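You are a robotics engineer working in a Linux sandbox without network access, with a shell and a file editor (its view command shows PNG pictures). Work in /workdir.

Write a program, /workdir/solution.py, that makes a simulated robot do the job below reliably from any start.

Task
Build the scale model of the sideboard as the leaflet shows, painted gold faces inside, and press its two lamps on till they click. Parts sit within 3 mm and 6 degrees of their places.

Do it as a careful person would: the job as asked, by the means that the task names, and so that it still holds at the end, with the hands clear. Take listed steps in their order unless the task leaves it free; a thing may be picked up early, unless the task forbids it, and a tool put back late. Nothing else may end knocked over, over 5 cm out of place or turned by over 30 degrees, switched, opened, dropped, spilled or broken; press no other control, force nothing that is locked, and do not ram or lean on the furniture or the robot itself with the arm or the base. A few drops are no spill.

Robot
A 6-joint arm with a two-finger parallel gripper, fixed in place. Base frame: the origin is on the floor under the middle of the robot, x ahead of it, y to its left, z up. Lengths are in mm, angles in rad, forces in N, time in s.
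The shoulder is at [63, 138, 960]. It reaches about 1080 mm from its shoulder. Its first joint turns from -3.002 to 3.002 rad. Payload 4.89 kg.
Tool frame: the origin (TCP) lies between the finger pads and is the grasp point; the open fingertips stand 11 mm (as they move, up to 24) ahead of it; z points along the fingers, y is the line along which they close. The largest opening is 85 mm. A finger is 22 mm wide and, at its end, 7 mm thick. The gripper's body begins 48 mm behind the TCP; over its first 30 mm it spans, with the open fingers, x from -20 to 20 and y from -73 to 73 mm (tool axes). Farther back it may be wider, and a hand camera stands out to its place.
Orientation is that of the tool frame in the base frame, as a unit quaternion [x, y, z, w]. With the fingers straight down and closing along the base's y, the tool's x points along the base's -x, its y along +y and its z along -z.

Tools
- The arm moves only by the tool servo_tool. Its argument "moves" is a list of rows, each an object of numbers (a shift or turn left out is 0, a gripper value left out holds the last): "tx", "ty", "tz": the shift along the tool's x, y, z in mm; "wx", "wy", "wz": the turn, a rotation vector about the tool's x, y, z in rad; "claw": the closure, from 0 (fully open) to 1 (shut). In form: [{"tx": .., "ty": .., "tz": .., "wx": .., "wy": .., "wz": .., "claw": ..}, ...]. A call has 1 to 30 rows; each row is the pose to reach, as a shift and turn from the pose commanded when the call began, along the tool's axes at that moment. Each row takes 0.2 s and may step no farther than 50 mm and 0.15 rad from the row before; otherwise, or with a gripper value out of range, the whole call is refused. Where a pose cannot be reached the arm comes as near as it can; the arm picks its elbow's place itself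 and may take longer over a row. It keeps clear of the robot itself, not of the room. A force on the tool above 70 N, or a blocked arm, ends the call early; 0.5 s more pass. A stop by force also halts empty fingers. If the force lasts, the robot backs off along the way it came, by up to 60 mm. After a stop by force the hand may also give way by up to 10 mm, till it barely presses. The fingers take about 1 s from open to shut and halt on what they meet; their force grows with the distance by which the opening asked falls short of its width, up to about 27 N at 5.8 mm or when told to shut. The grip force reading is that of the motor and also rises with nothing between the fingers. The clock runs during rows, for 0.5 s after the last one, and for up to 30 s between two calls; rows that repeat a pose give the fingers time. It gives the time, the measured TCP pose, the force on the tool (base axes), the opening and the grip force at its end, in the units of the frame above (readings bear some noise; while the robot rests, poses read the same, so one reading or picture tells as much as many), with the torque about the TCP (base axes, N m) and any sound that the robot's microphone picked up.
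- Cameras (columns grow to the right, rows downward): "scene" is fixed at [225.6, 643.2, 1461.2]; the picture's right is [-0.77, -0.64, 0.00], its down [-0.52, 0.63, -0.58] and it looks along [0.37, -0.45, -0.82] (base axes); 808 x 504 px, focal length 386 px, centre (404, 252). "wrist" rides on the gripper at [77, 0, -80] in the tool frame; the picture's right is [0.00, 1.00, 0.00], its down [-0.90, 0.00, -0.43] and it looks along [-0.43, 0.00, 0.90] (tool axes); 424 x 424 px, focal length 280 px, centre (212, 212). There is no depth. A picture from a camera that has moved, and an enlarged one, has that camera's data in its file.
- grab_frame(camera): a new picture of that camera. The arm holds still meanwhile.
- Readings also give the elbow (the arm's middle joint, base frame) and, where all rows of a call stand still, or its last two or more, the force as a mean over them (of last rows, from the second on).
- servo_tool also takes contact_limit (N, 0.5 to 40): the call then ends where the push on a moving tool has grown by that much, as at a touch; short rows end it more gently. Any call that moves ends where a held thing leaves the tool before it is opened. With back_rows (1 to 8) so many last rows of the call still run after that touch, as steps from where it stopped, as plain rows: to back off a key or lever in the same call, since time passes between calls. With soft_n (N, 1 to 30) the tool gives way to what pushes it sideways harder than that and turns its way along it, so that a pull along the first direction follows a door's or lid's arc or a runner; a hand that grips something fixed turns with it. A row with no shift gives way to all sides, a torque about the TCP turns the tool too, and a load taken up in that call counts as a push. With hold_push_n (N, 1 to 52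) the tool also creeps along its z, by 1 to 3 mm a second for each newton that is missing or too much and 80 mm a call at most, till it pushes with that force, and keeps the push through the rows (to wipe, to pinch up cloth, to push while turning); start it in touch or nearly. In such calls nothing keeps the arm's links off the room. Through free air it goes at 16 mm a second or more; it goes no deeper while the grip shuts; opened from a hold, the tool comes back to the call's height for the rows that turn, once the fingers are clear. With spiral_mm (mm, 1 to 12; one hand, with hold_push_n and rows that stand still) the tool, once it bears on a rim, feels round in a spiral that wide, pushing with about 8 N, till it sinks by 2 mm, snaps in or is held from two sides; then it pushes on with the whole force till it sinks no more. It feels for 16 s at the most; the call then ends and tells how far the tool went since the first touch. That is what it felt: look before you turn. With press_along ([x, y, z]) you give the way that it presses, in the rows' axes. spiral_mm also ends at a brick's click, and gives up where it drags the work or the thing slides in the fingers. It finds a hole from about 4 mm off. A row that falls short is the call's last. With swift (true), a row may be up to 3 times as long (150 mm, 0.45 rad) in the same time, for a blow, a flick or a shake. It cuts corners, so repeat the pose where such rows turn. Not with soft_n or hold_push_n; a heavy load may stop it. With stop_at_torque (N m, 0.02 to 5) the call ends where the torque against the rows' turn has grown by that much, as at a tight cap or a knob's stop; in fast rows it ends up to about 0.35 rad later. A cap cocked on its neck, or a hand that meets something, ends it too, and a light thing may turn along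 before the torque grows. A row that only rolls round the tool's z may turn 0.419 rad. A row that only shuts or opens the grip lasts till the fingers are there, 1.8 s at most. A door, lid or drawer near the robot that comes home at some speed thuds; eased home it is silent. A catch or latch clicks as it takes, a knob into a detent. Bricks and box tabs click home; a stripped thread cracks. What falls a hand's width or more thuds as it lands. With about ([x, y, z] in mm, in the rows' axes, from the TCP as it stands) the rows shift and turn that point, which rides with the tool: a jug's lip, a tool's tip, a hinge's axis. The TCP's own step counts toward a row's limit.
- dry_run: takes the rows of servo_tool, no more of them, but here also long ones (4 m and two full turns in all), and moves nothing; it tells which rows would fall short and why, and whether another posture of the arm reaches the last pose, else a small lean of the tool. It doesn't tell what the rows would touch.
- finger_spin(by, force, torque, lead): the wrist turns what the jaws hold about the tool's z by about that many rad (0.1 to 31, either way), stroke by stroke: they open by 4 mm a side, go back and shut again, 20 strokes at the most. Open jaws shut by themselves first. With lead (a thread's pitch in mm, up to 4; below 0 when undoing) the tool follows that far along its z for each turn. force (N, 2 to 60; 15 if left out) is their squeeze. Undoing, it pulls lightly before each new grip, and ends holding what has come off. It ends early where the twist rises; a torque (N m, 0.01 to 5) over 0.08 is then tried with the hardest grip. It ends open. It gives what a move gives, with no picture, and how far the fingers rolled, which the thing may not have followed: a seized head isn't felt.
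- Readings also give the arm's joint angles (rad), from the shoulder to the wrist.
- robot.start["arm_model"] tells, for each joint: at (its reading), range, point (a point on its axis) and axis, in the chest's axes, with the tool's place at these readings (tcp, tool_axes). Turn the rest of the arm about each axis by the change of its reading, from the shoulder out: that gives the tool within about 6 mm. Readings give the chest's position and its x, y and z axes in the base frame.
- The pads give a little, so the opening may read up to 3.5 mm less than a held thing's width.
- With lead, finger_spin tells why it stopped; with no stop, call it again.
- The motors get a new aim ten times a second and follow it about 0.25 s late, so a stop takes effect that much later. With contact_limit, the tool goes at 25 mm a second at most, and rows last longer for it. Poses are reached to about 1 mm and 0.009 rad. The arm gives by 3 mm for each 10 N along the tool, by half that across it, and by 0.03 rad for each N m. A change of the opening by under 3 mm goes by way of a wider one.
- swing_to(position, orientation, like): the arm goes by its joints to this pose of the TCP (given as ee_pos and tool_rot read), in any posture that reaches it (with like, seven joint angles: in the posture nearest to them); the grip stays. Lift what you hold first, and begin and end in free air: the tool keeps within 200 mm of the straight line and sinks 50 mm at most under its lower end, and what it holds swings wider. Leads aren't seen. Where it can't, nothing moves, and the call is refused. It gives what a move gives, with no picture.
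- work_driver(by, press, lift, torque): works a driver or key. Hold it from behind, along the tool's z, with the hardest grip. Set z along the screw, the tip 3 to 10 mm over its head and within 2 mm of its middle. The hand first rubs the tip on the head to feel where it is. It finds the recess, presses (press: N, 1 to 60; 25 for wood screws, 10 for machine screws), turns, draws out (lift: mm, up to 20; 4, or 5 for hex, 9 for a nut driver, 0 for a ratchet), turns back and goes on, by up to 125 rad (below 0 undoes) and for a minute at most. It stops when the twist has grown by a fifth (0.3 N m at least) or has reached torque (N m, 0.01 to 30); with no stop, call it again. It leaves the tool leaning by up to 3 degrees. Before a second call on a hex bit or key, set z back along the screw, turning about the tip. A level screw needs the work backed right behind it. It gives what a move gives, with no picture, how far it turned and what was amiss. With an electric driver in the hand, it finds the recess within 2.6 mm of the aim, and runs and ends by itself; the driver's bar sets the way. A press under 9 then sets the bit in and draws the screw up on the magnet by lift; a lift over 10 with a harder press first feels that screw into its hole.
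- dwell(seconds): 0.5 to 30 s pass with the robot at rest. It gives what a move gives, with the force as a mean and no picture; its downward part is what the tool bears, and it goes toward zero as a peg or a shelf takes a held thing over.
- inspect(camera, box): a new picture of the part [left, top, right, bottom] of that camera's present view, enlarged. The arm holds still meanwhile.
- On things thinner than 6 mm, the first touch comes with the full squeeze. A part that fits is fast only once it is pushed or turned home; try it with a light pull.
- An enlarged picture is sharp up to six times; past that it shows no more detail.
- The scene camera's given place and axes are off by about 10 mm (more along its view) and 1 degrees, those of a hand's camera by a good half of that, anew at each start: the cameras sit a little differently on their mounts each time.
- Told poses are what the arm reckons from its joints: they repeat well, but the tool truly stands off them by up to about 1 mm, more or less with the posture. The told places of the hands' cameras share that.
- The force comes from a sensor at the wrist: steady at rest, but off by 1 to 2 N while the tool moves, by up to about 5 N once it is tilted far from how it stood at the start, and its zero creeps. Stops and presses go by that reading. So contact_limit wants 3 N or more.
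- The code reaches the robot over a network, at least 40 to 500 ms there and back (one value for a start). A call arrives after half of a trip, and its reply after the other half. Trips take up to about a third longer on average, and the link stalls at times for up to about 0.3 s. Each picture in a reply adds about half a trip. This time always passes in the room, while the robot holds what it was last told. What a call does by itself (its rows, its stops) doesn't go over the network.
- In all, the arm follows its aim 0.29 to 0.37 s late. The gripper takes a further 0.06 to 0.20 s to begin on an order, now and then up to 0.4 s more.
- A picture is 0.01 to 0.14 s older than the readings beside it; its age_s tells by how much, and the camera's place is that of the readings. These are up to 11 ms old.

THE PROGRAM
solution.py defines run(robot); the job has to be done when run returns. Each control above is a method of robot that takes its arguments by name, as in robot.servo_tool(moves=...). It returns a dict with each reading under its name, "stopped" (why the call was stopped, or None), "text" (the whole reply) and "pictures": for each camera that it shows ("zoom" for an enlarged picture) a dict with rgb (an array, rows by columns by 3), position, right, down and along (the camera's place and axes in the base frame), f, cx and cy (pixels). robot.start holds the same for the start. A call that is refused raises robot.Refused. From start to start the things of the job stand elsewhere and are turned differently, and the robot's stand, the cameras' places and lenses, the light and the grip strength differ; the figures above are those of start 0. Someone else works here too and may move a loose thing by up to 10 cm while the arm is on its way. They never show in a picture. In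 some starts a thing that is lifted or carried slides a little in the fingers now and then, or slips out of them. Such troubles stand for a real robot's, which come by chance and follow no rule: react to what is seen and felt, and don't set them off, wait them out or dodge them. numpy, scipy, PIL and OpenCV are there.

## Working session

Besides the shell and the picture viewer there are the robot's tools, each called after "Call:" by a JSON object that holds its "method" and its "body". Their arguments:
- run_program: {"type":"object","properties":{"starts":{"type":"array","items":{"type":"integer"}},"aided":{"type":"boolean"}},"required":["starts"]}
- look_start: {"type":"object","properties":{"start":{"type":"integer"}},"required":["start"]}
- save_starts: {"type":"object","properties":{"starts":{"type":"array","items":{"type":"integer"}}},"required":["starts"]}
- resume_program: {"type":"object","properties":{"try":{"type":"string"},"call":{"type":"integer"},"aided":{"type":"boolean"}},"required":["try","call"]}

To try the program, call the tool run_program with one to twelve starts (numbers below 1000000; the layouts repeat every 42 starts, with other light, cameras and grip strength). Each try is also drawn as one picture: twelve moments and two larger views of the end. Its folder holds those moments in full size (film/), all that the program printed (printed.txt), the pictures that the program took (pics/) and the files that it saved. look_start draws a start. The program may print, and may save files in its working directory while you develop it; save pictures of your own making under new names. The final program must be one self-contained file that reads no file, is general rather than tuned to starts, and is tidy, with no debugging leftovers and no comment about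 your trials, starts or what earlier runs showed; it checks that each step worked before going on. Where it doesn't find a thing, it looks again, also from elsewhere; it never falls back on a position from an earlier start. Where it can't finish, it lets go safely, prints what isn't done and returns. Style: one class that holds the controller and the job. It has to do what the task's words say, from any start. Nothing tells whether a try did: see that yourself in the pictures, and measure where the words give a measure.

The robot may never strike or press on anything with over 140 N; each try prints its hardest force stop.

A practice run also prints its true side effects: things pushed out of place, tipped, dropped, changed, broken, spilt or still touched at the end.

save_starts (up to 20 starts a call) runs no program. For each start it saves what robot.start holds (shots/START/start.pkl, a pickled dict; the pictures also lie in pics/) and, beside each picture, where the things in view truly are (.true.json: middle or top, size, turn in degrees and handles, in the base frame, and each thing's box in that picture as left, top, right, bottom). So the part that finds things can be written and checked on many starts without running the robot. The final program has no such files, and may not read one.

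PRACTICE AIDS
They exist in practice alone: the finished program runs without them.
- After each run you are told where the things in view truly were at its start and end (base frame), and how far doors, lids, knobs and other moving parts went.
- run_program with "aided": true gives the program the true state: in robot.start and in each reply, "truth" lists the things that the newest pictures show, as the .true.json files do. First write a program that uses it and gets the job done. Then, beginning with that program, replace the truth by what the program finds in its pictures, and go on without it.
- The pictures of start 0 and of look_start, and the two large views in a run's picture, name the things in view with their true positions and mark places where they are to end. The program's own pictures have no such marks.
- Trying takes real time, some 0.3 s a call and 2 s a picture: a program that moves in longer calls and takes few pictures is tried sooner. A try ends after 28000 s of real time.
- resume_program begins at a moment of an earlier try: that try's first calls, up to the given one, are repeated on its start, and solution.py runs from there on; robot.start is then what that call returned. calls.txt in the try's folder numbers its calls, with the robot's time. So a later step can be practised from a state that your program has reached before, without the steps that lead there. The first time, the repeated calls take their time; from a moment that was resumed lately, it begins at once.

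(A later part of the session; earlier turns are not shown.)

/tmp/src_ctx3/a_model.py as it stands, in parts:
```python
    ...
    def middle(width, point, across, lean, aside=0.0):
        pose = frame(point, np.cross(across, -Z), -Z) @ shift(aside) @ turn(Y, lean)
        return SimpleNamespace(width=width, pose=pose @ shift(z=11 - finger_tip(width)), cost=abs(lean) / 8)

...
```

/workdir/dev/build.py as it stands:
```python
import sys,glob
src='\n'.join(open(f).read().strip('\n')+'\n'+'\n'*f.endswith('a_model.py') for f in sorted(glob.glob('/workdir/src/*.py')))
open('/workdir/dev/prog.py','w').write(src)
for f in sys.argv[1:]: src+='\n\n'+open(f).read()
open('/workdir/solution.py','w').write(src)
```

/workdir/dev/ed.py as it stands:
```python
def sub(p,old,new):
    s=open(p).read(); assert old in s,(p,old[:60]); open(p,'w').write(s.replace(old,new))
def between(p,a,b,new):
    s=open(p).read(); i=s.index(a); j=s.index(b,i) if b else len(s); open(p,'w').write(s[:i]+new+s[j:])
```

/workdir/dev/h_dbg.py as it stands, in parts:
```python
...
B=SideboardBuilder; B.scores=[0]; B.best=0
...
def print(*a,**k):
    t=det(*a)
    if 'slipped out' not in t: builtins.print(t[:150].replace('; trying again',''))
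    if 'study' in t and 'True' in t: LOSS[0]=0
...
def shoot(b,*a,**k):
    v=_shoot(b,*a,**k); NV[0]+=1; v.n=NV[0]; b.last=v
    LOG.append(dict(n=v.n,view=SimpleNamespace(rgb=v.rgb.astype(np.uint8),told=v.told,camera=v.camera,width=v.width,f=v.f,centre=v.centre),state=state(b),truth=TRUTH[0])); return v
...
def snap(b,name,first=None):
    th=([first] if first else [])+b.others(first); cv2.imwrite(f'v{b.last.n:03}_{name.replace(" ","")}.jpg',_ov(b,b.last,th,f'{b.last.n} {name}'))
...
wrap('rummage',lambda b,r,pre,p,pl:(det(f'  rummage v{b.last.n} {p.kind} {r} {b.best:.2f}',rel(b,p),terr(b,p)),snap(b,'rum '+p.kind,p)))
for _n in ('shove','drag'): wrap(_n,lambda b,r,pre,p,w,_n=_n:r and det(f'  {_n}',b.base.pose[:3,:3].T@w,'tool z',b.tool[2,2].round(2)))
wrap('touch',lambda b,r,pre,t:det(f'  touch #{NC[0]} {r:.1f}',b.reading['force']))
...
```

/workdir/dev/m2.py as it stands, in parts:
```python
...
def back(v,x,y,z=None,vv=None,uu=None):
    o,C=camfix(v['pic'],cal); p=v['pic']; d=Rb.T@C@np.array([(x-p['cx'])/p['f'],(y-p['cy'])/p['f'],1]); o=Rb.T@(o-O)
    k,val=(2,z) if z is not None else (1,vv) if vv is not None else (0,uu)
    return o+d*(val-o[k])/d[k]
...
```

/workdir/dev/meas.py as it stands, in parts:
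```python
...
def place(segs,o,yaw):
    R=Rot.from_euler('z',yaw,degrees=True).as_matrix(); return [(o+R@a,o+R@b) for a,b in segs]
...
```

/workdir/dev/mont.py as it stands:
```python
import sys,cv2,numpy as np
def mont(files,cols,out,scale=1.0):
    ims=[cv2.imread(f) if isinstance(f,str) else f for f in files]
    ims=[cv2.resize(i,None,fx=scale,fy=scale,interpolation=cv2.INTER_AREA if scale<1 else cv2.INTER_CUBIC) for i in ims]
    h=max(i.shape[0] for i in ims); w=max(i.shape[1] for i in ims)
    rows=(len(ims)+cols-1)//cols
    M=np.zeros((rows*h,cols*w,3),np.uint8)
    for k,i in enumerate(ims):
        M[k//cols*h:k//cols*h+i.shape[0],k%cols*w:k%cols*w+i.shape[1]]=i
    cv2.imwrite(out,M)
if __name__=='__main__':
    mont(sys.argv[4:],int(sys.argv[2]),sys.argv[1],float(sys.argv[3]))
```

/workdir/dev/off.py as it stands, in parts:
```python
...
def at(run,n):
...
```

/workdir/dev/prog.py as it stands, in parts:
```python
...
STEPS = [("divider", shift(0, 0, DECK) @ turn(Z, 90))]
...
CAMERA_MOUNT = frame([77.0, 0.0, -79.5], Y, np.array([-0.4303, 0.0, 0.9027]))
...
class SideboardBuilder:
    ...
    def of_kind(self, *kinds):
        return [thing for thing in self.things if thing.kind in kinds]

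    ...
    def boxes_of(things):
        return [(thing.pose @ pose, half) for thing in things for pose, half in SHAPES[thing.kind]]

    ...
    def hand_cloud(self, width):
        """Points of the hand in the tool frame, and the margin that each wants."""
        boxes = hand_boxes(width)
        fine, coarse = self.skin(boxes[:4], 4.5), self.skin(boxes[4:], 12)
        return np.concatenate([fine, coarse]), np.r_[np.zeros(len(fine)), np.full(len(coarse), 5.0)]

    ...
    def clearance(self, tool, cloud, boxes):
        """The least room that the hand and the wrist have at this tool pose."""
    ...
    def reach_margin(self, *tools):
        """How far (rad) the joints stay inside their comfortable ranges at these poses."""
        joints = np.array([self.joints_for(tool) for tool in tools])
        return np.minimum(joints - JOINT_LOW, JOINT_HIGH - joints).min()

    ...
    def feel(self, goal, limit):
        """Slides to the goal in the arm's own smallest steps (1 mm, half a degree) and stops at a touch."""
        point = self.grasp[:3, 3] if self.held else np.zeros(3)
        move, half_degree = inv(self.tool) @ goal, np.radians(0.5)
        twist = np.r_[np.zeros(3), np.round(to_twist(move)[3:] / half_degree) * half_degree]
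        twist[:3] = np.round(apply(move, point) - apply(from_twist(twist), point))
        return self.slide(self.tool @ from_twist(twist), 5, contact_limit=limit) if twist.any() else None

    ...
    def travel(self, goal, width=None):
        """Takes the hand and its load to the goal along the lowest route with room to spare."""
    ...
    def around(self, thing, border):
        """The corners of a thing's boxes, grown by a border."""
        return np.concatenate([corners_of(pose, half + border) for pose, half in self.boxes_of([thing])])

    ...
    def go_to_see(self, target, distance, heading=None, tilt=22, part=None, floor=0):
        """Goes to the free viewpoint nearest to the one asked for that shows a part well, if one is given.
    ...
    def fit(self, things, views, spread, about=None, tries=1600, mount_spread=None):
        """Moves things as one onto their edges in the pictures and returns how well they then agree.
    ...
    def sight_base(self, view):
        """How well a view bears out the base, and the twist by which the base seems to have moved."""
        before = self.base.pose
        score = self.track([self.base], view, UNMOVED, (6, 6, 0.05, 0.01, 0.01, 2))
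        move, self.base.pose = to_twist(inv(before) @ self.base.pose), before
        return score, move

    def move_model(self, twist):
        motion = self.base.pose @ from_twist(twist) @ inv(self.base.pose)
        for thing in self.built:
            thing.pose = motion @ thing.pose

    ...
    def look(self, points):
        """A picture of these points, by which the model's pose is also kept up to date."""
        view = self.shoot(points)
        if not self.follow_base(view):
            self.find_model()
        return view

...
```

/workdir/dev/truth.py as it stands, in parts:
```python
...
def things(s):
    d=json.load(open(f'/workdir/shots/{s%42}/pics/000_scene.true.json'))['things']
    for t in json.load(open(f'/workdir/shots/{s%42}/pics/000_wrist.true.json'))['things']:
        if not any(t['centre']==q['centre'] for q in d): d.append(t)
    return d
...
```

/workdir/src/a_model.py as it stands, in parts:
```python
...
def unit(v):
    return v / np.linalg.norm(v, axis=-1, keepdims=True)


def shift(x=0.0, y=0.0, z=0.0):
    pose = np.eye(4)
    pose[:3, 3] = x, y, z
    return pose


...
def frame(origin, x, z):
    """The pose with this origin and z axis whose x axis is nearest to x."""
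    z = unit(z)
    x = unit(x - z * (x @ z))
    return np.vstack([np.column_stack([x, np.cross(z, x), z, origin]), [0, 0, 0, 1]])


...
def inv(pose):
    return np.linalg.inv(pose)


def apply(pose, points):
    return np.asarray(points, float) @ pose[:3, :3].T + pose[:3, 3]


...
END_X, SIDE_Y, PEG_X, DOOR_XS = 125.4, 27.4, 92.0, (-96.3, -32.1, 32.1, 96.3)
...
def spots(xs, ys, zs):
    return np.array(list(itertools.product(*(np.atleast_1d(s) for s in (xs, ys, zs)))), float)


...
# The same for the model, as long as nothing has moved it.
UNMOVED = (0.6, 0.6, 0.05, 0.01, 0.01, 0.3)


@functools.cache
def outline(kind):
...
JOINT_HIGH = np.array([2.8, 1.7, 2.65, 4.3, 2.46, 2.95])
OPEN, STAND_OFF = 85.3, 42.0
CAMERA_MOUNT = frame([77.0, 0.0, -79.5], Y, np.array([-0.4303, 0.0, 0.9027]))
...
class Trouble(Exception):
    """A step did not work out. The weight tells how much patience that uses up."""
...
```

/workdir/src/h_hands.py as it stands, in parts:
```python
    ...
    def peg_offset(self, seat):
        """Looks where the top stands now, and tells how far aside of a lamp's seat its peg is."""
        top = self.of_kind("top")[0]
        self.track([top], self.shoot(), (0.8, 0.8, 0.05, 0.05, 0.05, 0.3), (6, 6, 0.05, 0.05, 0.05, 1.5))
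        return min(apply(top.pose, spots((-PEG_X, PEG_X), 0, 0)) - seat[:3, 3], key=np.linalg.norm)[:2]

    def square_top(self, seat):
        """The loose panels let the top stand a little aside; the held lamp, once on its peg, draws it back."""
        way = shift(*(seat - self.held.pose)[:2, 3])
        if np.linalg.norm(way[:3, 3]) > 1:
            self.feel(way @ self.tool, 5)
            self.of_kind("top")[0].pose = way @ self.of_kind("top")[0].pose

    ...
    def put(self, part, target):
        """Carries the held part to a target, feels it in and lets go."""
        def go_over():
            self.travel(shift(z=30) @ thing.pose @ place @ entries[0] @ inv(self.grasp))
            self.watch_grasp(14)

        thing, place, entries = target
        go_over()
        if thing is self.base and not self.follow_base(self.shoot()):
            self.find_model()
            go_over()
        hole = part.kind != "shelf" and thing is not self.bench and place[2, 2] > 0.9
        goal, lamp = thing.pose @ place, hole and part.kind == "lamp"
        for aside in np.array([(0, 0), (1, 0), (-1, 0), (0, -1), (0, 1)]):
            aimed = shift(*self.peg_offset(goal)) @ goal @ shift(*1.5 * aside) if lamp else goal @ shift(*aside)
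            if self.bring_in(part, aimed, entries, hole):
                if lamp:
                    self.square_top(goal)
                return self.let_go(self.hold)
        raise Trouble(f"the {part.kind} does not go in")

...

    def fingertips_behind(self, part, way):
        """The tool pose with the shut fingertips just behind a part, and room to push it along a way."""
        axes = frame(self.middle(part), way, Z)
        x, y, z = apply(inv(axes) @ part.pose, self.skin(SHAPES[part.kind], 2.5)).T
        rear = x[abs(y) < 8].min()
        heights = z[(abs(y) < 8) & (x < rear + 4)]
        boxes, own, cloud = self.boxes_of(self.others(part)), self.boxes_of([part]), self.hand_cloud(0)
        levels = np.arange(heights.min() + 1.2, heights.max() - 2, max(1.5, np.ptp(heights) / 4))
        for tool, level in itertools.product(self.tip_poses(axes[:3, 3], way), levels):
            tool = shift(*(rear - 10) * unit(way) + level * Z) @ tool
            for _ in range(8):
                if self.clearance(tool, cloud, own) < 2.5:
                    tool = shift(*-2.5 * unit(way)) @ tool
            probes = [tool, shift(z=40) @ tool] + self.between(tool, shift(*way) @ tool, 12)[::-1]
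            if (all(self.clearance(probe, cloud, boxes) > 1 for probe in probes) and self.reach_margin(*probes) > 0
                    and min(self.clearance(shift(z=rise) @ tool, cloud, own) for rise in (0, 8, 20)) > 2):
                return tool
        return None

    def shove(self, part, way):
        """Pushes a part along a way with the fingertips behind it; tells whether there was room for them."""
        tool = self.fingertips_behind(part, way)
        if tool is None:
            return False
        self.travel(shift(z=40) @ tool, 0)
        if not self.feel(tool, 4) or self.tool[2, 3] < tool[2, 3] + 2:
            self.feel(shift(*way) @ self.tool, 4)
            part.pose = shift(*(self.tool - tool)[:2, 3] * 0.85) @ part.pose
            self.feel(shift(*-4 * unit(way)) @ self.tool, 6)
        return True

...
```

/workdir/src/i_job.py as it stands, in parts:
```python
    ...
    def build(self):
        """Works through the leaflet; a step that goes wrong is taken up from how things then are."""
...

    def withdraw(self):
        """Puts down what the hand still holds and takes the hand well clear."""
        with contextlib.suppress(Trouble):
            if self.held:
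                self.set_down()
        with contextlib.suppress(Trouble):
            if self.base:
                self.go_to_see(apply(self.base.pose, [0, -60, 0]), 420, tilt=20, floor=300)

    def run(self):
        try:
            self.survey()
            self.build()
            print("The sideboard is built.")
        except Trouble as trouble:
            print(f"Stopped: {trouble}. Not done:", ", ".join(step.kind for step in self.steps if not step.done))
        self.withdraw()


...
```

```bash
cd /workdir && python3 - <<'E'
import sys
sys.path.insert(0,'dev')
from ed import *
H='src/h_hands.py'
sub(H,'''    def square_top(self, seat):
        """The loose panels let the top stand a little aside; the held lamp, once on its peg, draws it back."""
        way = shift(*(seat - self.held.pose)[:2, 3])
        if np.linalg.norm(way[:3, 3]) > 1:
''','''    def draw_top_back(self, seat):
        """The loose panels let the top stand aside; the held lamp, once on its peg, draws it back."""
        way = shift(*(seat - self.held.pose)[:2, 3])
        if np.linalg.norm(way[:3, 3]) > 2:
''')
sub(H,'self.square_top(goal)','self.draw_top_back(goal)')
sub(H,'''    def fingertips_behind(self, part, way):
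        """The tool pose with the shut fingertips just behind a part, and room to push it along a way."""
        axes = frame(self.middle(part), way, Z)
''','''    def fingertips_behind(self, part, aside, way):
        """The tool pose with the shut fingertips behind a part, aside from its middle, and room to push it a way."""
        axes = frame(self.middle(part) + aside, way, Z)
''')
sub(H,'''                if self.clearance(tool, cloud, own) < 2.5:
                    tool = shift(*-2.5 * unit(way)) @ tool
''','''                tool = shift(*np.clip(self.clearance(tool, cloud, own) - RUN_UP, -2.5, 2.5) * unit(way)) @ tool
''')
sub(H,'''    def shove(self, part, way):
        """Pushes a part along a way with the fingertips behind it; tells whether there was room for them."""
        tool = self.fingertips_behind(part, way)
        if tool is None:
            return False
        self.travel(shift(z=40) @ tool, 0)
''','''    def shove(self, part, way, aside=np.zeros(3)):
        """Moves the fingertips along a way from just behind a part; tells whether there was room for them."""
        tool = self.fingertips_behind(part, aside, way)
        if tool is None:
            return False
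        self.travel(shift(z=40) @ tool, 0)
        self.shoot()  # A picture comes with the hand's exact place.
''')
sub('src/a_model.py','OPEN, STAND_OFF = 85.3, 42.0','OPEN, STAND_OFF, RUN_UP = 85.3, 42.0, 3.0')
J='src/i_job.py'
sub(J,'''    def withdraw(self):''','''    def square_top(self):
        """Looks whether the top stands square over the base, and pushes back the end that is most aside."""
        top, seat = next((step.part, step.seat) for step in self.steps if step.kind == "top")
        ends = spots((-PEG_X, PEG_X), 0, 0)
        for _ in range(8):
            self.go_to_see(self.middle(self.base), 380, self.base.pose[:3, 1], 20, floor=260)
            view = self.look(self.around(top, 70))
            self.move_model(self.sight_base(view)[1])
            top.pose = self.base.pose @ seat
            self.track([top], view, *TOP_PLAY)
            ways = (ends - apply(inv(self.base.pose @ seat) @ top.pose, ends)) * [1, 1, 0]
            if np.linalg.norm(ways, axis=1).max() < 1.6:
                return
            end, axis = np.unravel_index(np.abs(ways).argmax(), ways.shape)
            way = self.base.pose[:3, axis] * (ways[end, axis] + RUN_UP * np.sign(ways[end, axis]))
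            self.shove(top, way, 0.7 * axis * top.pose[:3, :3] @ ends[end])
            self.feel(shift(z=30) @ self.tool, 15)
        raise Trouble("the top does not stay square")

    def withdraw(self):''')
sub(J,'''            self.build()
''','''            self.build()
            self.square_top()
''')
sub(H,'self.shoot(), (0.8, 0.8, 0.05, 0.05, 0.05, 0.3), (6, 6, 0.05, 0.05, 0.05, 1.5))','self.shoot(), *TOP_PLAY)')
sub('src/a_model.py','''UNMOVED = (0.6, 0.6, 0.05, 0.01, 0.01, 0.3)
''','''UNMOVED = (0.6, 0.6, 0.05, 0.01, 0.01, 0.3)
# The same for the top on its loose panels: mostly, and at worst.
TOP_PLAY = (0.8, 0.8, 0.05, 0.05, 0.05, 0.3), (6, 6, 0.05, 0.05, 0.05, 1.5)
''')
sub('dev/h_dbg.py',"lambda b,r,pre,p,w,_n=_n:r and det","lambda b,r,pre,p,w,*a,_n=_n:r and det")
E
cat > dev/x2.py <<'E'
_track=B.track
def track(b,things,view,*a,**k):
    r=_track(b,things,view,*a,**k)
    if things[0].kind=='top' and not b.held:
        P=spots((-92,92),0,0); T=inv(b.base.pose)@things[0].pose
        tr=lambda n:[t for t in TRUTH[0] if n in t['name']]
        tb=np.array(tr('base')[0]['centre']); R=b.base.pose[:3,:3].T
        lam=sorted([R@(np.array(t['centre'])-tb) for t in tr('lamp')],key=lambda c:c[0])
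        print(f'top v{b.last.n} {r:.2f}',(apply(T,P)-P)[:,:2].ravel(),'true',(np.array(lam)-P)[:,:2].ravel() if len(lam)==2 else None); snap(b,'sq',things[0])
    return r
B.track=track
def experiment(b):
    b.square_top()
    top=b.of_kind('top')[0]; U,V=b.base.pose[:3,:2].T
    for way,aside in ((7*V,-60*U),(-7*V,0*U),(7*U,0*U),(-7*U,0*U)):
        print('disturb',b.base.pose[:3,:3].T@way,b.shove(top,way,aside),b.reading['force']); b.feel(shift(z=30)@b.tool,15)
        try: b.square_top()
        except Trouble as e: print(e)
    b.withdraw()
E
python3 dev/mkres.py 039_start94 151; python3 dev/build.py dev/h_res.py dev/h_dbg.py dev/x2.py
```

```text
call 409 held [] built [1, 19, 11, 12, 14, 15, 13, 7, 9, 10, 8, 16, 17, 18]
```

Call:
{"method": "resume_program", "body": {"try": "039_start94", "call": 409, "aided": true}}

```text
start 94: the program ran to its end; ended at 1150 s after 125 calls; force stops 0; side effects: none; picture: runs/040_start94/film.png
truly, at the start (base frame, mm): model end panel middle [790.0, 384.0, 782.0], turned 45.0 degrees; model end panel middle [879.0, 295.0, 782.0], turned -135.0 degrees; model divider middle [872.0, 409.0, 747.0], turned 124.0 degrees; model shelf middle [714.0, 283.0, 757.0], turned 45.0 degrees; model shelf middle [777.0, 225.0, 757.0], turned 50.0 degrees; long model panel middle [661.0, 576.0, 782.0], turned -45.0 degrees; left-hand model door middle [399.0, 696.0, 782.0], turned -45.0 degrees; left-hand model door middle [409.0, 798.0, 782.0], turned -45.0 degrees; right-hand model door middle [328.0, 767.0, 782.0], turned -45.0 degrees; right-hand model door middle [477.0, 731.0, 782.0], turned -45.0 degrees; model top middle [493.0, 357.0, 751.0], turned 145.0 degrees; model lamp middle [233.0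, 593.0, 784.0], turned -108.0 degrees; model lamp middle [375.0, 501.0, 784.0], turned -42.0 degrees
truly, at the end (base frame, mm): long model panel middle [589.0, 504.0, 818.0], turned -45.0 degrees; left-hand model door middle [479.0, 531.0, 818.0], turned -45.0 degrees; left-hand model door middle [570.0, 440.0, 818.0], turned -45.0 degrees; right-hand model door middle [616.0, 394.0, 818.0], turned -45.0 degrees; right-hand model door middle [525.0, 485.0, 818.0], turned -45.0 degrees; model top middle [566.0, 479.0, 856.0], turned 135.0 degrees; model lamp middle [501.0, 544.0, 904.0], turned -75.0 degrees; model lamp middle [631.0, 414.0, 904.0], turned 73.0 degrees; model base middle [569.0, 484.0, 766.0], turned -45.0 degrees
top v152 0.48 [0.1 0.7 0.1 0.6] true [0.8 1.4 -0.1 2.1]
disturb [-0. 7. 0.] True [0.0, 1.1, 0.4]
top v154 0.56 [-0.3 3.1 -0.3 5.] true [0.1 3.5 -0. 5.]
top v156 0.56 [0. 0.4 0. 0.7] true [0.1 0.6 -0.1 2.2]
disturb [0. -7. -0.] True [-0.7, 0.1, -0.1]
top v158 0.53 [-0.2 -4.7 -0.3 -1.8] true [0. -3.5 -0.1 -2.1]
top v160 0.58 [-0.1 -5.3 -0.1 -3.3] true [0. -4.9 -0.1 -3.6]
top v162 0.42 [0. -1.5 0. -1.5] true [0. -5. -0.1 -3.5]
disturb [7. 0. -0.] True [-1.3, -0.2, 0.9]
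top v164 0.51 [1.2 -5.7 1.2 -4.2] true [1.5 -5.1 1.3 -4.8]
top v166 0.45 [1.1 -5.7 1. -4.4] true [1.5 -5. 1.3 -4.9]
top v168 0.55 [1.3 -6.1 1.3 -5.5] true [1.4 -4.9 1.3 -6.4]
top v170 0.47 [1.1 -5.7 1.1 -5.4] true [1.5 -5. 2. -5.7]
top v172 0.51 [1.1 -6. 1.1 -5.3] true [1.5 -5.1 1.3 -6.3]
top v174 0.55 [1.3 -5.7 1.3 -5.6] true [1.5 -5.1 1.3 -6.3]
top v176 0.49 [1.2 -5.7 1.2 -5.5] true [1.5 -5. 1.3 -6.4]
top v178 0.52 [1.4 -6. 1.4 -5.4] true [1.5 -5. 1.3 -6.3]
the top does not stay square
disturb [-7. -0. 0.] True [0.1, 0.7, 0.5]
top v181 0.53 [0.3 -1.5 0.3 -1.5] true [1.5 -5. 1.3 -6.4]
JUDGE 1.0 0.9 1.1 1.1 2.2 0.9 2.1 2.0 2.0 2.1 5.9 5.8 5.8
t 1149.2 cpu 8 calls 534 pics 182
```

```bash
cd /workdir && cat runs/040_start94/detail.txt | head -60; sed -n 405,470p runs/040_start94/calls.txt | tr '\n' ';'; cd dev; python3 mont.py /tmp/m.png 3 0.7 ../runs/040_start94/v15[28]_sq.jpg ../runs/040_start94/v16[02]_sq.jpg ../runs/040_start94/v170_sq.jpg ../runs/040_start94/v181_sq.jpg
```

```text
 base v152 True 0.87 [0. -0.1 0.]
top v152 0.48 [0.1 0.7 0.1 0.6] true [0.8 1.4 -0.1 2.1]
 shove [-0. 7. 0.] tool z -0.97
disturb [-0. 7. 0.] True [0.0, 1.1, 0.4]
 base v154 True 0.87 [-0.1 0.1 -0.]
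top v154 0.56 [-0.3 3.1 -0.3 5.] true [0.1 3.5 -0. 5.]
 shove [0. -8. -0.] tool z -0.97
 base v156 True 0.87 [0.1 -0.1 0.]
top v156 0.56 [0. 0.4 0. 0.7] true [0.1 0.6 -0.1 2.2]
 shove [0. -7. -0.] tool z -1.0
disturb [0. -7. -0.] True [-0.7, 0.1, -0.1]
 base v158 True 0.87 [-0. 0.1 0.]
top v158 0.53 [-0.2 -4.7 -0.3 -1.8] true [0. -3.5 -0.1 -2.1]
 shove [-0. 7.7 0.] tool z -0.96
 base v160 True 0.87 [0. 0.1 0.]
top v160 0.58 [-0.1 -5.3 -0.1 -3.3] true [0. -4.9 -0.1 -3.6]
 shove [-0. 8.3 0.] tool z -0.97
 base v162 True 0.87 [0. -0.1 -0.]
top v162 0.42 [0. -1.5 0. -1.5] true [0. -5. -0.1 -3.5]
 shove [7. 0. -0.] tool z -0.97
disturb [7. 0. -0.] True [-1.3, -0.2, 0.9]
 base v164 True 0.87 [0. 0. -0.]
top v164 0.51 [1.2 -5.7 1.2 -4.2] true [1.5 -5.1 1.3 -4.8]
 shove [-0. 8.7 0.] tool z -0.97
 base v166 True 0.87 [0. 0.1 0.]
top v166 0.45 [1.1 -5.7 1. -4.4] true [1.5 -5. 1.3 -4.9]
 shove [-0. 8.7 0.] tool z -0.97
 base v168 True 0.86 [0. -0.2 0.]
top v168 0.55 [1.3 -6.1 1.3 -5.5] true [1.4 -4.9 1.3 -6.4]
 shove [-0. 9.1 0.] tool z -0.97
 base v170 True 0.88 [-0. 0. -0.]
top v170 0.47 [1.1 -5.7 1.1 -5.4] true [1.5 -5. 2. -5.7]
 shove [-0. 8.7 0.] tool z -0.97
 base v172 True 0.88 [-0. 0. -0.]
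top v172 0.51 [1.1 -6. 1.1 -5.3] true [1.5 -5.1 1.3 -6.3]
 shove [-0. 9. 0.] tool z -0.97
 base v174 True 0.87 [0. -0.1 0.]
top v174 0.55 [1.3 -5.7 1.3 -5.6] true [1.5 -5.1 1.3 -6.3]
 shove [-0. 8.7 0.] tool z -0.97
 base v176 True 0.87 [0. -0. 0.]
top v176 0.49 [1.2 -5.7 1.2 -5.5] true [1.5 -5. 1.3 -6.4]
 shove [-0. 8.7 0.] tool z -0.97
 base v178 True 0.87 [0. 0.1 -0.]
top v178 0.52 [1.4 -6. 1.4 -5.4] true [1.5 -5. 1.3 -6.3]
 shove [-0. 9. 0.] tool z -0.97
the top does not stay square
 shove [-7. -0. 0.] tool z -0.97
disturb [-7. -0. 0.] True [0.1, 0.7, 0.5]
 base v181 True 0.86 [0. -0. 0.]
top v181 0.53 [0.3 -1.5 0.3 -1.5] true [1.5 -5. 1.3 -6.4]
JUDGE 1.0 0.9 1.1 1.1 2.2 0.9 2.1 2.0 2.0 2.1 5.9 5.8 5.8
t 1149.2 cpu 8 calls 534 pics 182
405 895.7 s servo_tool;406 897.2 s servo_tool;407 900.0 s servo_tool;408 902.6 s servo_tool;409 903.1 s grab_frame;410 904.9 s servo_tool;411 905.2 s grab_frame;412 908.9 s servo_tool;413 909.3 s grab_frame;414 912.3 s servo_tool;415 913.7 s servo_tool;416 914.8 s servo_tool;417 917.2 s servo_tool;418 920.4 s servo_tool;419 920.8 s grab_frame;420 926.0 s servo_tool;421 926.4 s grab_frame;422 929.3 s servo_tool;423 930.6 s servo_tool;424 931.8 s servo_tool;425 934.1 s servo_tool;426 937.3 s servo_tool;427 937.6 s grab_frame;428 941.2 s servo_tool;429 941.5 s grab_frame;430 944.4 s servo_tool;431 945.8 s servo_tool;432 946.9 s servo_tool;433 949.1 s servo_tool;434 952.1 s servo_tool;435 952.4 s grab_frame;436 956.3 s servo_tool;437 956.7 s grab_frame;438 959.6 s servo_tool;439 961.1 s servo_tool;440 962.2 s servo_tool;441 964.5 s servo_tool;442 967.7 s servo_tool;443 968.1 s grab_frame;444 971.9 s servo_tool;445 972.2 s grab_frame;446 975.1 s servo_tool;447 976.5 s servo_tool;448 977.6 s servo_tool;449 980.0 s servo_tool;450 983.4 s servo_tool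;451 983.7 s grab_frame;452 988.1 s servo_tool;453 990.8 s servo_tool;454 991.2 s grab_frame;455 994.1 s servo_tool;456 995.5 s servo_tool;457 996.6 s servo_tool;458 999.0 s servo_tool;459 1004.0 s servo_tool;460 1005.1 s servo_tool;461 1005.5 s grab_frame;462 1009.6 s servo_tool;463 1009.9 s grab_frame;464 1012.6 s servo_tool;465 1014.0 s servo_tool;466 1015.1 s servo_tool;467 1017.5 s servo_tool;468 1020.9 s servo_tool;469 1021.2 s grab_frame;470 1025.0 s servo_tool;
```

View /tmp/m.png

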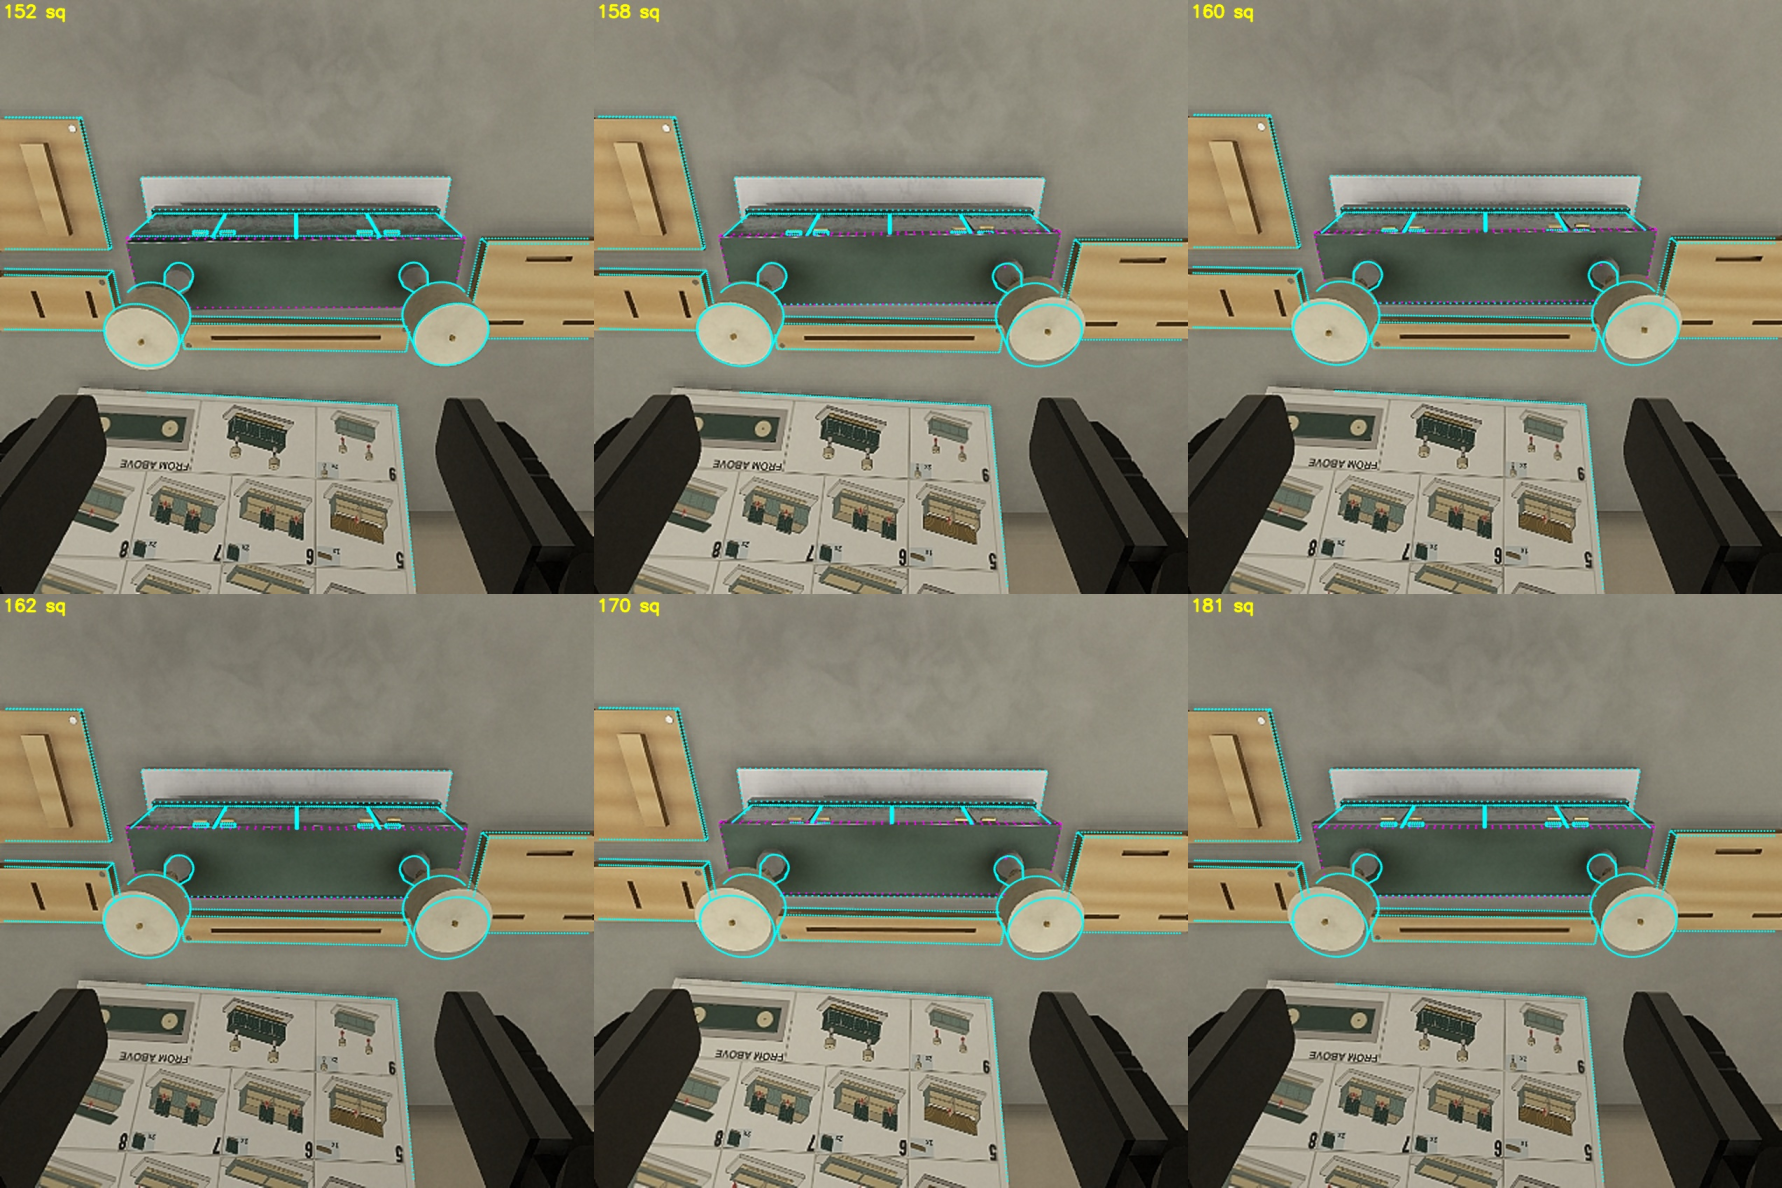

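```bash
cd /workdir && python3 dev/build.py; cd dev; cat > t28.py <<'E'
from off import *
run='040_start94'
for n in (153,155,157,159,161,165):
    b,v=at(run,n); tool=shift(z=-40)@v.told@inv(CAMERA_MOUNT)
    T=inv(b.base.pose)@tool
    cl=b.hand_cloud(0); top=b.of_kind('top')[0]
    d=top.pose@inv(b.base.pose@STEPS[10][1])
    lam=b.of_kind('lamp')
    c0=b.clearance(tool,cl,b.boxes_of(lam))
    for l in lam: l.pose=d@l.pose
    print(n,T[:3,3],'x',T[:3,0].round(2),'z',T[:3,2].round(2),'lamp clear nominal',round(c0,1),'moved',round(b.clearance(tool,cl,b.boxes_of(lam)),1),'top',round(b.clearance(tool,cl,b.boxes_of([top])),1), 'low',apply(T,cl[0])[:,2].min().round(1))
P=spots((-92,92),0,0)
for n in (152,154,156,158,160,162,164,166,168,170,181):
    b,v=at(run,n); b.move_model(b.sight_base(v)[1]); top=b.of_kind('top')[0]; top.pose=b.base.pose@STEPS[10][1]
    grp=[top]+b.of_kind('lamp')
    sc=b.fit(grp,[v],(7,7,0.05,0.05,0.05,1.5),tries=3200)
    tr=lambda n:[t for t in b.truth if n in t['name']]
    tb=np.array(tr('base')[0]['centre']); R=b.base.pose[:3,:3].T
    lam=sorted([R@(np.array(t['centre'])-tb) for t in tr('lamp')],key=lambda c:c[0])
    print(n,round(sc,2),(apply(inv(b.base.pose)@top.pose,P)-P)[:,:2].ravel(),'true',(np.array(lam)-P)[:,:2].ravel())
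E
python3 t28.py
```

```text
153 [-59.9 -47.8 141.8] x [ 0.  -1.  -0.3] z [ 0.   0.3 -1. ] lamp clear nominal 11.4 moved 12.1 top 2.7 low 115.5
155 [ 64.8  54.1 141.9] x [ 0.  -1.   0.3] z [-0.  -0.3 -1. ] lamp clear nominal 17.4 moved 12.4 top 3.3 low 115.6
157 [  0.2  44.  139.4] x [-0. -1.  0.] z [-0. -0. -1.] lamp clear nominal 9.6 moved 9.0 top 2.3 low 115.1
159 [-64.6 -52.8 141.6] x [-0.  -1.  -0.3] z [ 0.   0.3 -1. ] lamp clear nominal 16.2 moved 11.6 top 2.5 low 115.3
161 [-65.2 -54.5 142. ] x [-0.  -1.  -0.3] z [ 0.   0.3 -1. ] lamp clear nominal 17.7 moved 12.4 top 3.5 low 115.7
165 [-63.5 -54.3 141. ] x [ 0.  -1.  -0.3] z [ 0.   0.3 -1. ] lamp clear nominal 17.8 moved 12.2 top 2.4 low 114.7
152 0.73 [0.1 0.4 0.1 2.9] true [ 0.8  1.4 -0.1  2.1]
154 0.73 [-0.5  2.8 -0.5  5.2] true [ 0.1  3.5 -0.   5. ]
156 0.73 [0.  0.1 0.  2.6] true [ 0.1  0.6 -0.1  2.2]
158 0.73 [-0.3 -4.7 -0.3 -1.4] true [ 0.  -3.5 -0.1 -2.1]
160 0.73 [-0.1 -5.3 -0.1 -3. ] true [ 0.  -4.9 -0.1 -3.6]
162 0.7 [-0.1 -5.4 -0.1 -3.1] true [ 0.  -4.9 -0.1 -3.5]
164 0.68 [ 1.1 -5.4  1.1 -3.9] true [ 1.5 -5.1  1.3 -4.9]
166 0.69 [ 1.1 -5.5  1.1 -4. ] true [ 1.5 -5.   1.3 -4.9]
168 0.72 [ 1.2 -6.1  1.2 -5.3] true [ 1.5 -4.9  1.3 -6.4]
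170 0.66 [ 1.1 -5.6  1.1 -5.2] true [ 1.5 -5.   2.  -5.7]
181 0.7 [ 1.  -5.3  1.  -5.2] true [ 1.5 -5.   1.3 -6.3]
```

```bash
cd /workdir && python3 - <<'E'
import sys
sys.path.insert(0,'dev')
from ed import *
H='src/h_hands.py'
sub(H,'''            if (all(self.clearance(probe, cloud, boxes) > 1 for probe in probes) and self.reach_margin(*probes) > 0
''','''            if (self.clearance(shift(*RUN_UP * unit(way)) @ tool, cloud, own) < RUN_UP / 2
                    and all(self.clearance(probe, cloud, boxes) > 1 for probe in probes)
                    and self.reach_margin(*probes) > 0
''')
sub(H,'self.shoot(), *TOP_PLAY)','self.shoot(), (0.8, 0.8, 0.05, 0.05, 0.05, 0.3), TOP_PLAY)')
sub('src/a_model.py','''# The same for the top on its loose panels: mostly, and at worst.
TOP_PLAY = (0.8, 0.8, 0.05, 0.05, 0.05, 0.3), (6, 6, 0.05, 0.05, 0.05, 1.5)
''','''# The same for the top on its loose panels.
TOP_PLAY = (6, 7, 0.05, 0.05, 0.05, 1.5)
''')
J='src/i_job.py'
between(J,'    def square_top(self):','    def withdraw(self):','''    def square_top(self):
        """Looks whether the top and its lamps stand square over the base, and pushes back the end that is aside."""
        steps, ends = [step for step in self.steps if step.kind in ("top", "lamp")], spots((-PEG_X, PEG_X), 0, 0)
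        top = steps[0].part
        for _ in range(8):
            self.go_to_see(self.middle(self.base), 380, self.base.pose[:3, 1], 20, floor=260)
            view = self.look(self.around(top, 70))
            self.move_model(self.sight_base(view)[1])
            for step in steps:
                step.part.pose = self.base.pose @ step.seat
            self.fit([step.part for step in steps], [view], TOP_PLAY, tries=3200)
            ways = (ends - apply(inv(self.base.pose) @ top.pose, ends)) * [1, 1, 0]
            if np.linalg.norm(ways, axis=1).max() < 1.7:
                return
            end, axis = np.unravel_index(np.abs(ways).argmax(), ways.shape)
            way = self.base.pose[:3, axis] * (ways[end, axis] + RUN_UP * np.sign(ways[end, axis]))
            aside = np.clip(30 * np.ptp(ways[:, 1]), 0, 100) * np.sign(ends[end, 0]) * axis
            self.shove(top, way, aside * top.pose[:3, 0])
            self.feel(shift(z=30) @ self.tool, 15)
        raise Trouble("the top does not stay square")

''')
s=open('dev/x2.py').read()
s=s.replace("_track=B.track","_track=B.fit").replace("B.track=track","B.fit=track").replace("if things[0].kind=='top' and not b.held:","if things[0].kind=='top' and len(things)==3:")
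s=s.replace("def experiment(b):\n    b.square_top()","def experiment(b):\n    try: b.square_top()\n    except Trouble as e: print(e)")
s=s.replace("(-7*U,0*U)):","(-7*U,0*U),(-7*V,90*U),(6*V,90*U)):")
open('dev/x2.py','w').write(s)
E
tail -22 src/i_job.py | head -5; grep -n "def withdraw" src/i_job.py; python3 dev/build.py dev/h_res.py dev/h_dbg.py dev/x2.py
```

```text
    def withdraw(self):
        """Puts down what the hand still holds and takes the hand well clear."""
        with contextlib.suppress(Trouble):
            if self.held:
                self.set_down()
114:    def withdraw(self):
```

Call:
{"method": "resume_program", "body": {"try": "039_start94", "call": 409, "aided": true}}

```text
start 94: the program ran to its end; ended at 1183 s after 136 calls; force stops 0; side effects: none; picture: runs/041_start94/film.png
truly, at the start (base frame, mm): model end panel middle [790.0, 384.0, 782.0], turned 45.0 degrees; model end panel middle [879.0, 295.0, 782.0], turned -135.0 degrees; model divider middle [872.0, 409.0, 747.0], turned 124.0 degrees; model shelf middle [714.0, 283.0, 757.0], turned 45.0 degrees; model shelf middle [777.0, 225.0, 757.0], turned 50.0 degrees; long model panel middle [661.0, 576.0, 782.0], turned -45.0 degrees; left-hand model door middle [399.0, 696.0, 782.0], turned -45.0 degrees; left-hand model door middle [409.0, 798.0, 782.0], turned -45.0 degrees; right-hand model door middle [328.0, 767.0, 782.0], turned -45.0 degrees; right-hand model door middle [477.0, 731.0, 782.0], turned -45.0 degrees; model top middle [493.0, 357.0, 751.0], turned 145.0 degrees; model lamp middle [233.0, 593.0, 784.0], turned -108.0 degrees; model lamp middle [375.0, 501.0, 784.0], turned -42.0 degrees
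truly, at the end (base frame, mm): left-hand model door middle [481.0, 532.0, 818.0], turned -45.0 degrees; left-hand model door middle [572.0, 441.0, 818.0], turned -45.0 degrees; right-hand model door middle [617.0, 396.0, 818.0], turned -45.0 degrees; right-hand model door middle [526.0, 487.0, 818.0], turned -45.0 degrees; model top middle [569.0, 484.0, 856.0], turned 135.0 degrees; model lamp middle [504.0, 548.0, 904.0], turned -75.0 degrees; model lamp middle [635.0, 419.0, 904.0], turned 74.0 degrees; model base middle [569.0, 484.0, 766.0], turned -45.0 degrees
top v152 0.73 [0. 0.5 0. 2.9] true [0.8 1.5 -0.1 2.]
top v154 0.73 [-0.2 0.4 -0.2 3.] true [0.8 1.3 -0.1 2.2]
top v156 0.73 [0.2 0.4 0.2 2.7] true [0.1 0.8 -0.1 2.1]
top v158 0.72 [-0. 0.3 -0. 2.7] true [0.1 0.7 -0.1 2.1]
top v160 0.71 [0.1 0.3 0.1 2.8] true [0.1 0.7 -0.1 2.2]
top v162 0.72 [-0. 0.1 -0. 2.7] true [0.1 0.7 -0.1 2.2]
top v164 0.73 [0. 0.3 0. 2.7] true [0.1 0.7 -0.1 2.2]
top v166 0.73 [0. -0.5 0. 1.9] true [0.1 0.6 0.6 1.5]
the top does not stay square
disturb [-0. 7. 0.] True [-1.1, 0.8, 0.0]
top v169 0.73 [-0.1 -0.6 -0.1 1.8] true [0.1 0.7 0.6 1.5]
top v171 0.72 [0.1 -0.9 0. 1.6] true [0.1 0.6 -0.1 0.8]
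disturb [0. -7. -0.] True [-0.9, -0.4, 0.2]
top v173 0.74 [-0. -3.9 -0. -1.5] true [0.1 -3.6 -0.1 -2.1]
top v175 0.71 [-0. -0.8 -0. 0.8] true [0.1 0.6 0.6 0.1]
disturb [7. 0. 0.] True [-1.6, -0.8, 0.7]
top v177 0.73 [1.1 -0.7 1.1 0.8] true [0.8 -0.1 1.3 0.8]
disturb [-7. -0. -0.] True [-0.1, 1.0, 0.1]
top v179 0.72 [0.2 -0.7 0.2 0.8] true [0.8 -0.1 0.6 0.1]
disturb [0. -7. -0.] True [-0.6, -0.4, -0.2]
top v181 0.73 [0.2 -0.9 0.2 0.4] true [0.8 -0. 0.6 0.]
disturb [0. 6. 0.] True [-0.8, 0.8, 0.5]
top v183 0.75 [0.2 -0.7 0.2 0.5] true [0.8 -0. 0.6 -0.]
JUDGE ? ? ? ? ? ? 0.2 0.4 0.4 0.2 0.5 0.9 1.1
t 1182.5 cpu 12 calls 545 pics 184
```

```bash
cd /workdir && python3 dev/build.py; grep -n "shove\|#" runs/041_start94/detail.txt | head -30; sed -n 410,424p runs/041_start94/calls.txt | tr '\n' ';'; cd dev; cat > t28.py <<'E'
from off import *
run='041_start94'
for n in (153,155,163,165,168,170,172,174,180,182):
    b,v=at(run,n); tool=shift(z=-40)@v.told@inv(CAMERA_MOUNT)
    T=inv(b.base.pose)@tool
    cl=b.hand_cloud(0); top=b.of_kind('top')[0]
    lam=b.of_kind('lamp')
    c0=b.clearance(tool,cl,b.boxes_of(lam))
    p=apply(T,cl[0]); lo=p[p[:,2]<119]
    print(n,T[:3,3],'x',T[:3,0].round(2),'z',T[:3,2].round(2),'lamp',round(c0,1),'top',round(b.clearance(tool,cl,b.boxes_of([top])),1), 'low',p[:,2].min().round(1),'v range below 119',lo[:,1].min().round(1),lo[:,1].max().round(1),len(lo))
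E
python3 t28.py
```

```text
3: shove [0. -5.9 -0.] tool z -0.97
6: shove [0. -6. -0.] tool z -0.97
9: shove [0. -5.7 -0.] tool z -0.97
12: shove [0. -5.7 -0.] tool z -0.97
15: shove [0. -5.8 -0.] tool z -0.97
18: shove [0. -5.7 -0.] tool z -0.97
21: shove [0. -5.7 -0.] tool z -0.97
24: shove [0. -4.9 -0.] tool z -0.96
26: shove [-0. 7. 0.] tool z -0.97
30: shove [0. -4.8 -0.] tool z -0.97
33: shove [0. -7. -0.] tool z -1.0
37: shove [-0. 6.9 0.] tool z -0.97
40: shove [7. 0. 0.] tool z -0.97
44: shove [-7. -0. -0.] tool z -0.97
48: shove [0. -7. -0.] tool z -0.97
52: shove [0. 6. 0.] tool z -0.97
410 904.8 s servo_tool;411 905.2 s grab_frame;412 909.5 s servo_tool;413 909.9 s grab_frame;414 912.6 s servo_tool;415 914.0 s servo_tool;416 915.2 s servo_tool;417 917.5 s servo_tool;418 920.9 s servo_tool;419 921.2 s grab_frame;420 925.5 s servo_tool;421 925.8 s grab_frame;422 928.8 s servo_tool;423 930.1 s servo_tool;424 931.2 s servo_tool;153 [ 65.5  51.7 141.6] x [ 0.  -1.   0.2] z [-0.1 -0.2 -1. ] lamp 11.1 top 3.0 low 114.8 v range below 119 39.7 57.8 24
155 [ 75.9  52.6 143. ] x [ 0.  -1.   0.2] z [-0.1 -0.2 -1. ] lamp 11.3 top 4.1 low 116.2 v range below 119 49.2 58.0 13
163 [ 71.2  52.2 142.7] x [ 0.  -1.   0.2] z [-0.1 -0.2 -1. ] lamp 11.4 top 3.9 low 115.9 v range below 119 44.5 57.5 17
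165 [ 70.7  51.2 142. ] x [ 0.  -1.   0.2] z [-0.1 -0.2 -1. ] lamp 10.6 top 2.7 low 115.2 v range below 119 43.5 56.6 19
168 [-55.7 -53.7 142.6] x [ 0.  -1.  -0.2] z [ 0.1  0.2 -1. ] lamp 15.0 top 3.3 low 115.8 v range below 119 -59.2 -46.1 17
170 [ 66.4  50.  142.1] x [ 0.  -1.   0.2] z [-0.1 -0.2 -1. ] lamp 10.1 top 2.5 low 115.3 v range below 119 42.3 55.4 19
172 [  0.1  44.  139.7] x [-0. -1.  0.] z [ 0. -0. -1.] lamp 8.7 top 2.5 low 115.4 v range below 119 32.9 55.0 36
174 [-67.2 -52.3 142.3] x [ 0.  -1.  -0.2] z [ 0.1  0.2 -1. ] lamp 10.1 top 2.8 low 115.5 v range below 119 -57.8 -44.6 19
180 [ 85.6  49.4 141.8] x [ 0.  -1.   0.2] z [-0.1 -0.2 -1. ] lamp 10.6 top 2.5 low 115.0 v range below 119 37.4 54.8 23
182 [ 93.7 -48.9 141.6] x [-0.   1.   0.2] z [ 0.1  0.2 -1. ] lamp 11.1 top 3.2 low 114.8 v range below 119 -55.2 -37.1 24
```

```bash
cd /workdir && python3 - <<'E'
import sys
sys.path.insert(0,'dev')
from ed import *
H='src/h_hands.py'
sub(H,'''            if (self.clearance(shift(*RUN_UP * unit(way)) @ tool, cloud, own) < RUN_UP / 2
                    and all(self.clearance(probe, cloud, boxes) > 1 for probe in probes)
                    and self.reach_margin(*probes) > 0
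''','''            rides_over = self.clearance(shift(*(RUN_UP + 4) * unit(way) + 1.5 * Z) @ tool, cloud, own) > 0
            if (not rides_over and all(self.clearance(probe, cloud, boxes) > 1 for probe in probes)
                    and self.reach_margin(*probes) > 0
''')
E
python3 dev/build.py; cd dev; cat > t29.py <<'E'
from off import *
b,v=at('041_start94',152); top=b.of_kind('top')[0]; U,V=b.base.pose[:3,:2].T
for way,aside in ((-6*V,70*U),(-6*V,100*U),(6*V,-70*U),(6*V,30*U),(6*U,0*U),(-6*U,0*U)):
    tool=b.fingertips_behind(top,aside,way)
    if tool is None: print(None); continue
    T=inv(b.base.pose)@tool; cl=b.hand_cloud(0); p=apply(T,cl[0]); lo=p[p[:,2]<119]
    print(T[:3,3],'x',T[:3,0].round(2),'z',T[:3,2].round(2),'lamp',round(b.clearance(tool,cl,b.boxes_of(b.of_kind('lamp'))),1),'top',round(b.clearance(tool,cl,b.boxes_of([top])),1), 'low',p[:,2].min().round(1),'range',lo[:,:2].min(0).round(1),lo[:,:2].max(0).round(1),len(lo))
E
python3 t29.py; cd ..;  python3 dev/build.py dev/h_res.py dev/h_dbg.py dev/x2.py
```

```text
[ 62.4  42.4 140.8] x [0.8 0.  0.6] z [ 0.6 -0.  -0.8] lamp 9.9 top 3.0 low 115.2 range [66.8 34.9] [72.9 49.9] 18
None
[-70.5 -42.6 142.3] x [-0.  -0.8 -0.6] z [-0.   0.6 -0.8] lamp 13.4 top 3.0 low 116.7 range [-78.  -35.5] [-63.  -35.5] 6
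[ 29.5 -41.1 139.4] x [ 1.  0. -0.] z [-0. -0. -1.] lamp 5.0 top 2.7 low 115.2 range [ 18.5 -48.6] [ 40.5 -33.6] 36
[-143.     1.4  142.3] x [0.8 0.  0.6] z [ 0.6 -0.  -0.8] lamp 17.3 top 3.0 low 116.7 range [-135.9   -6.1] [-135.9    8.9] 6
[142.    1.4 142.3] x [-0.8  0.   0.6] z [-0.6 -0.  -0.8] lamp 16.3 top 3.0 low 116.7 range [134.9  -6.1] [134.9   8.9] 6
```

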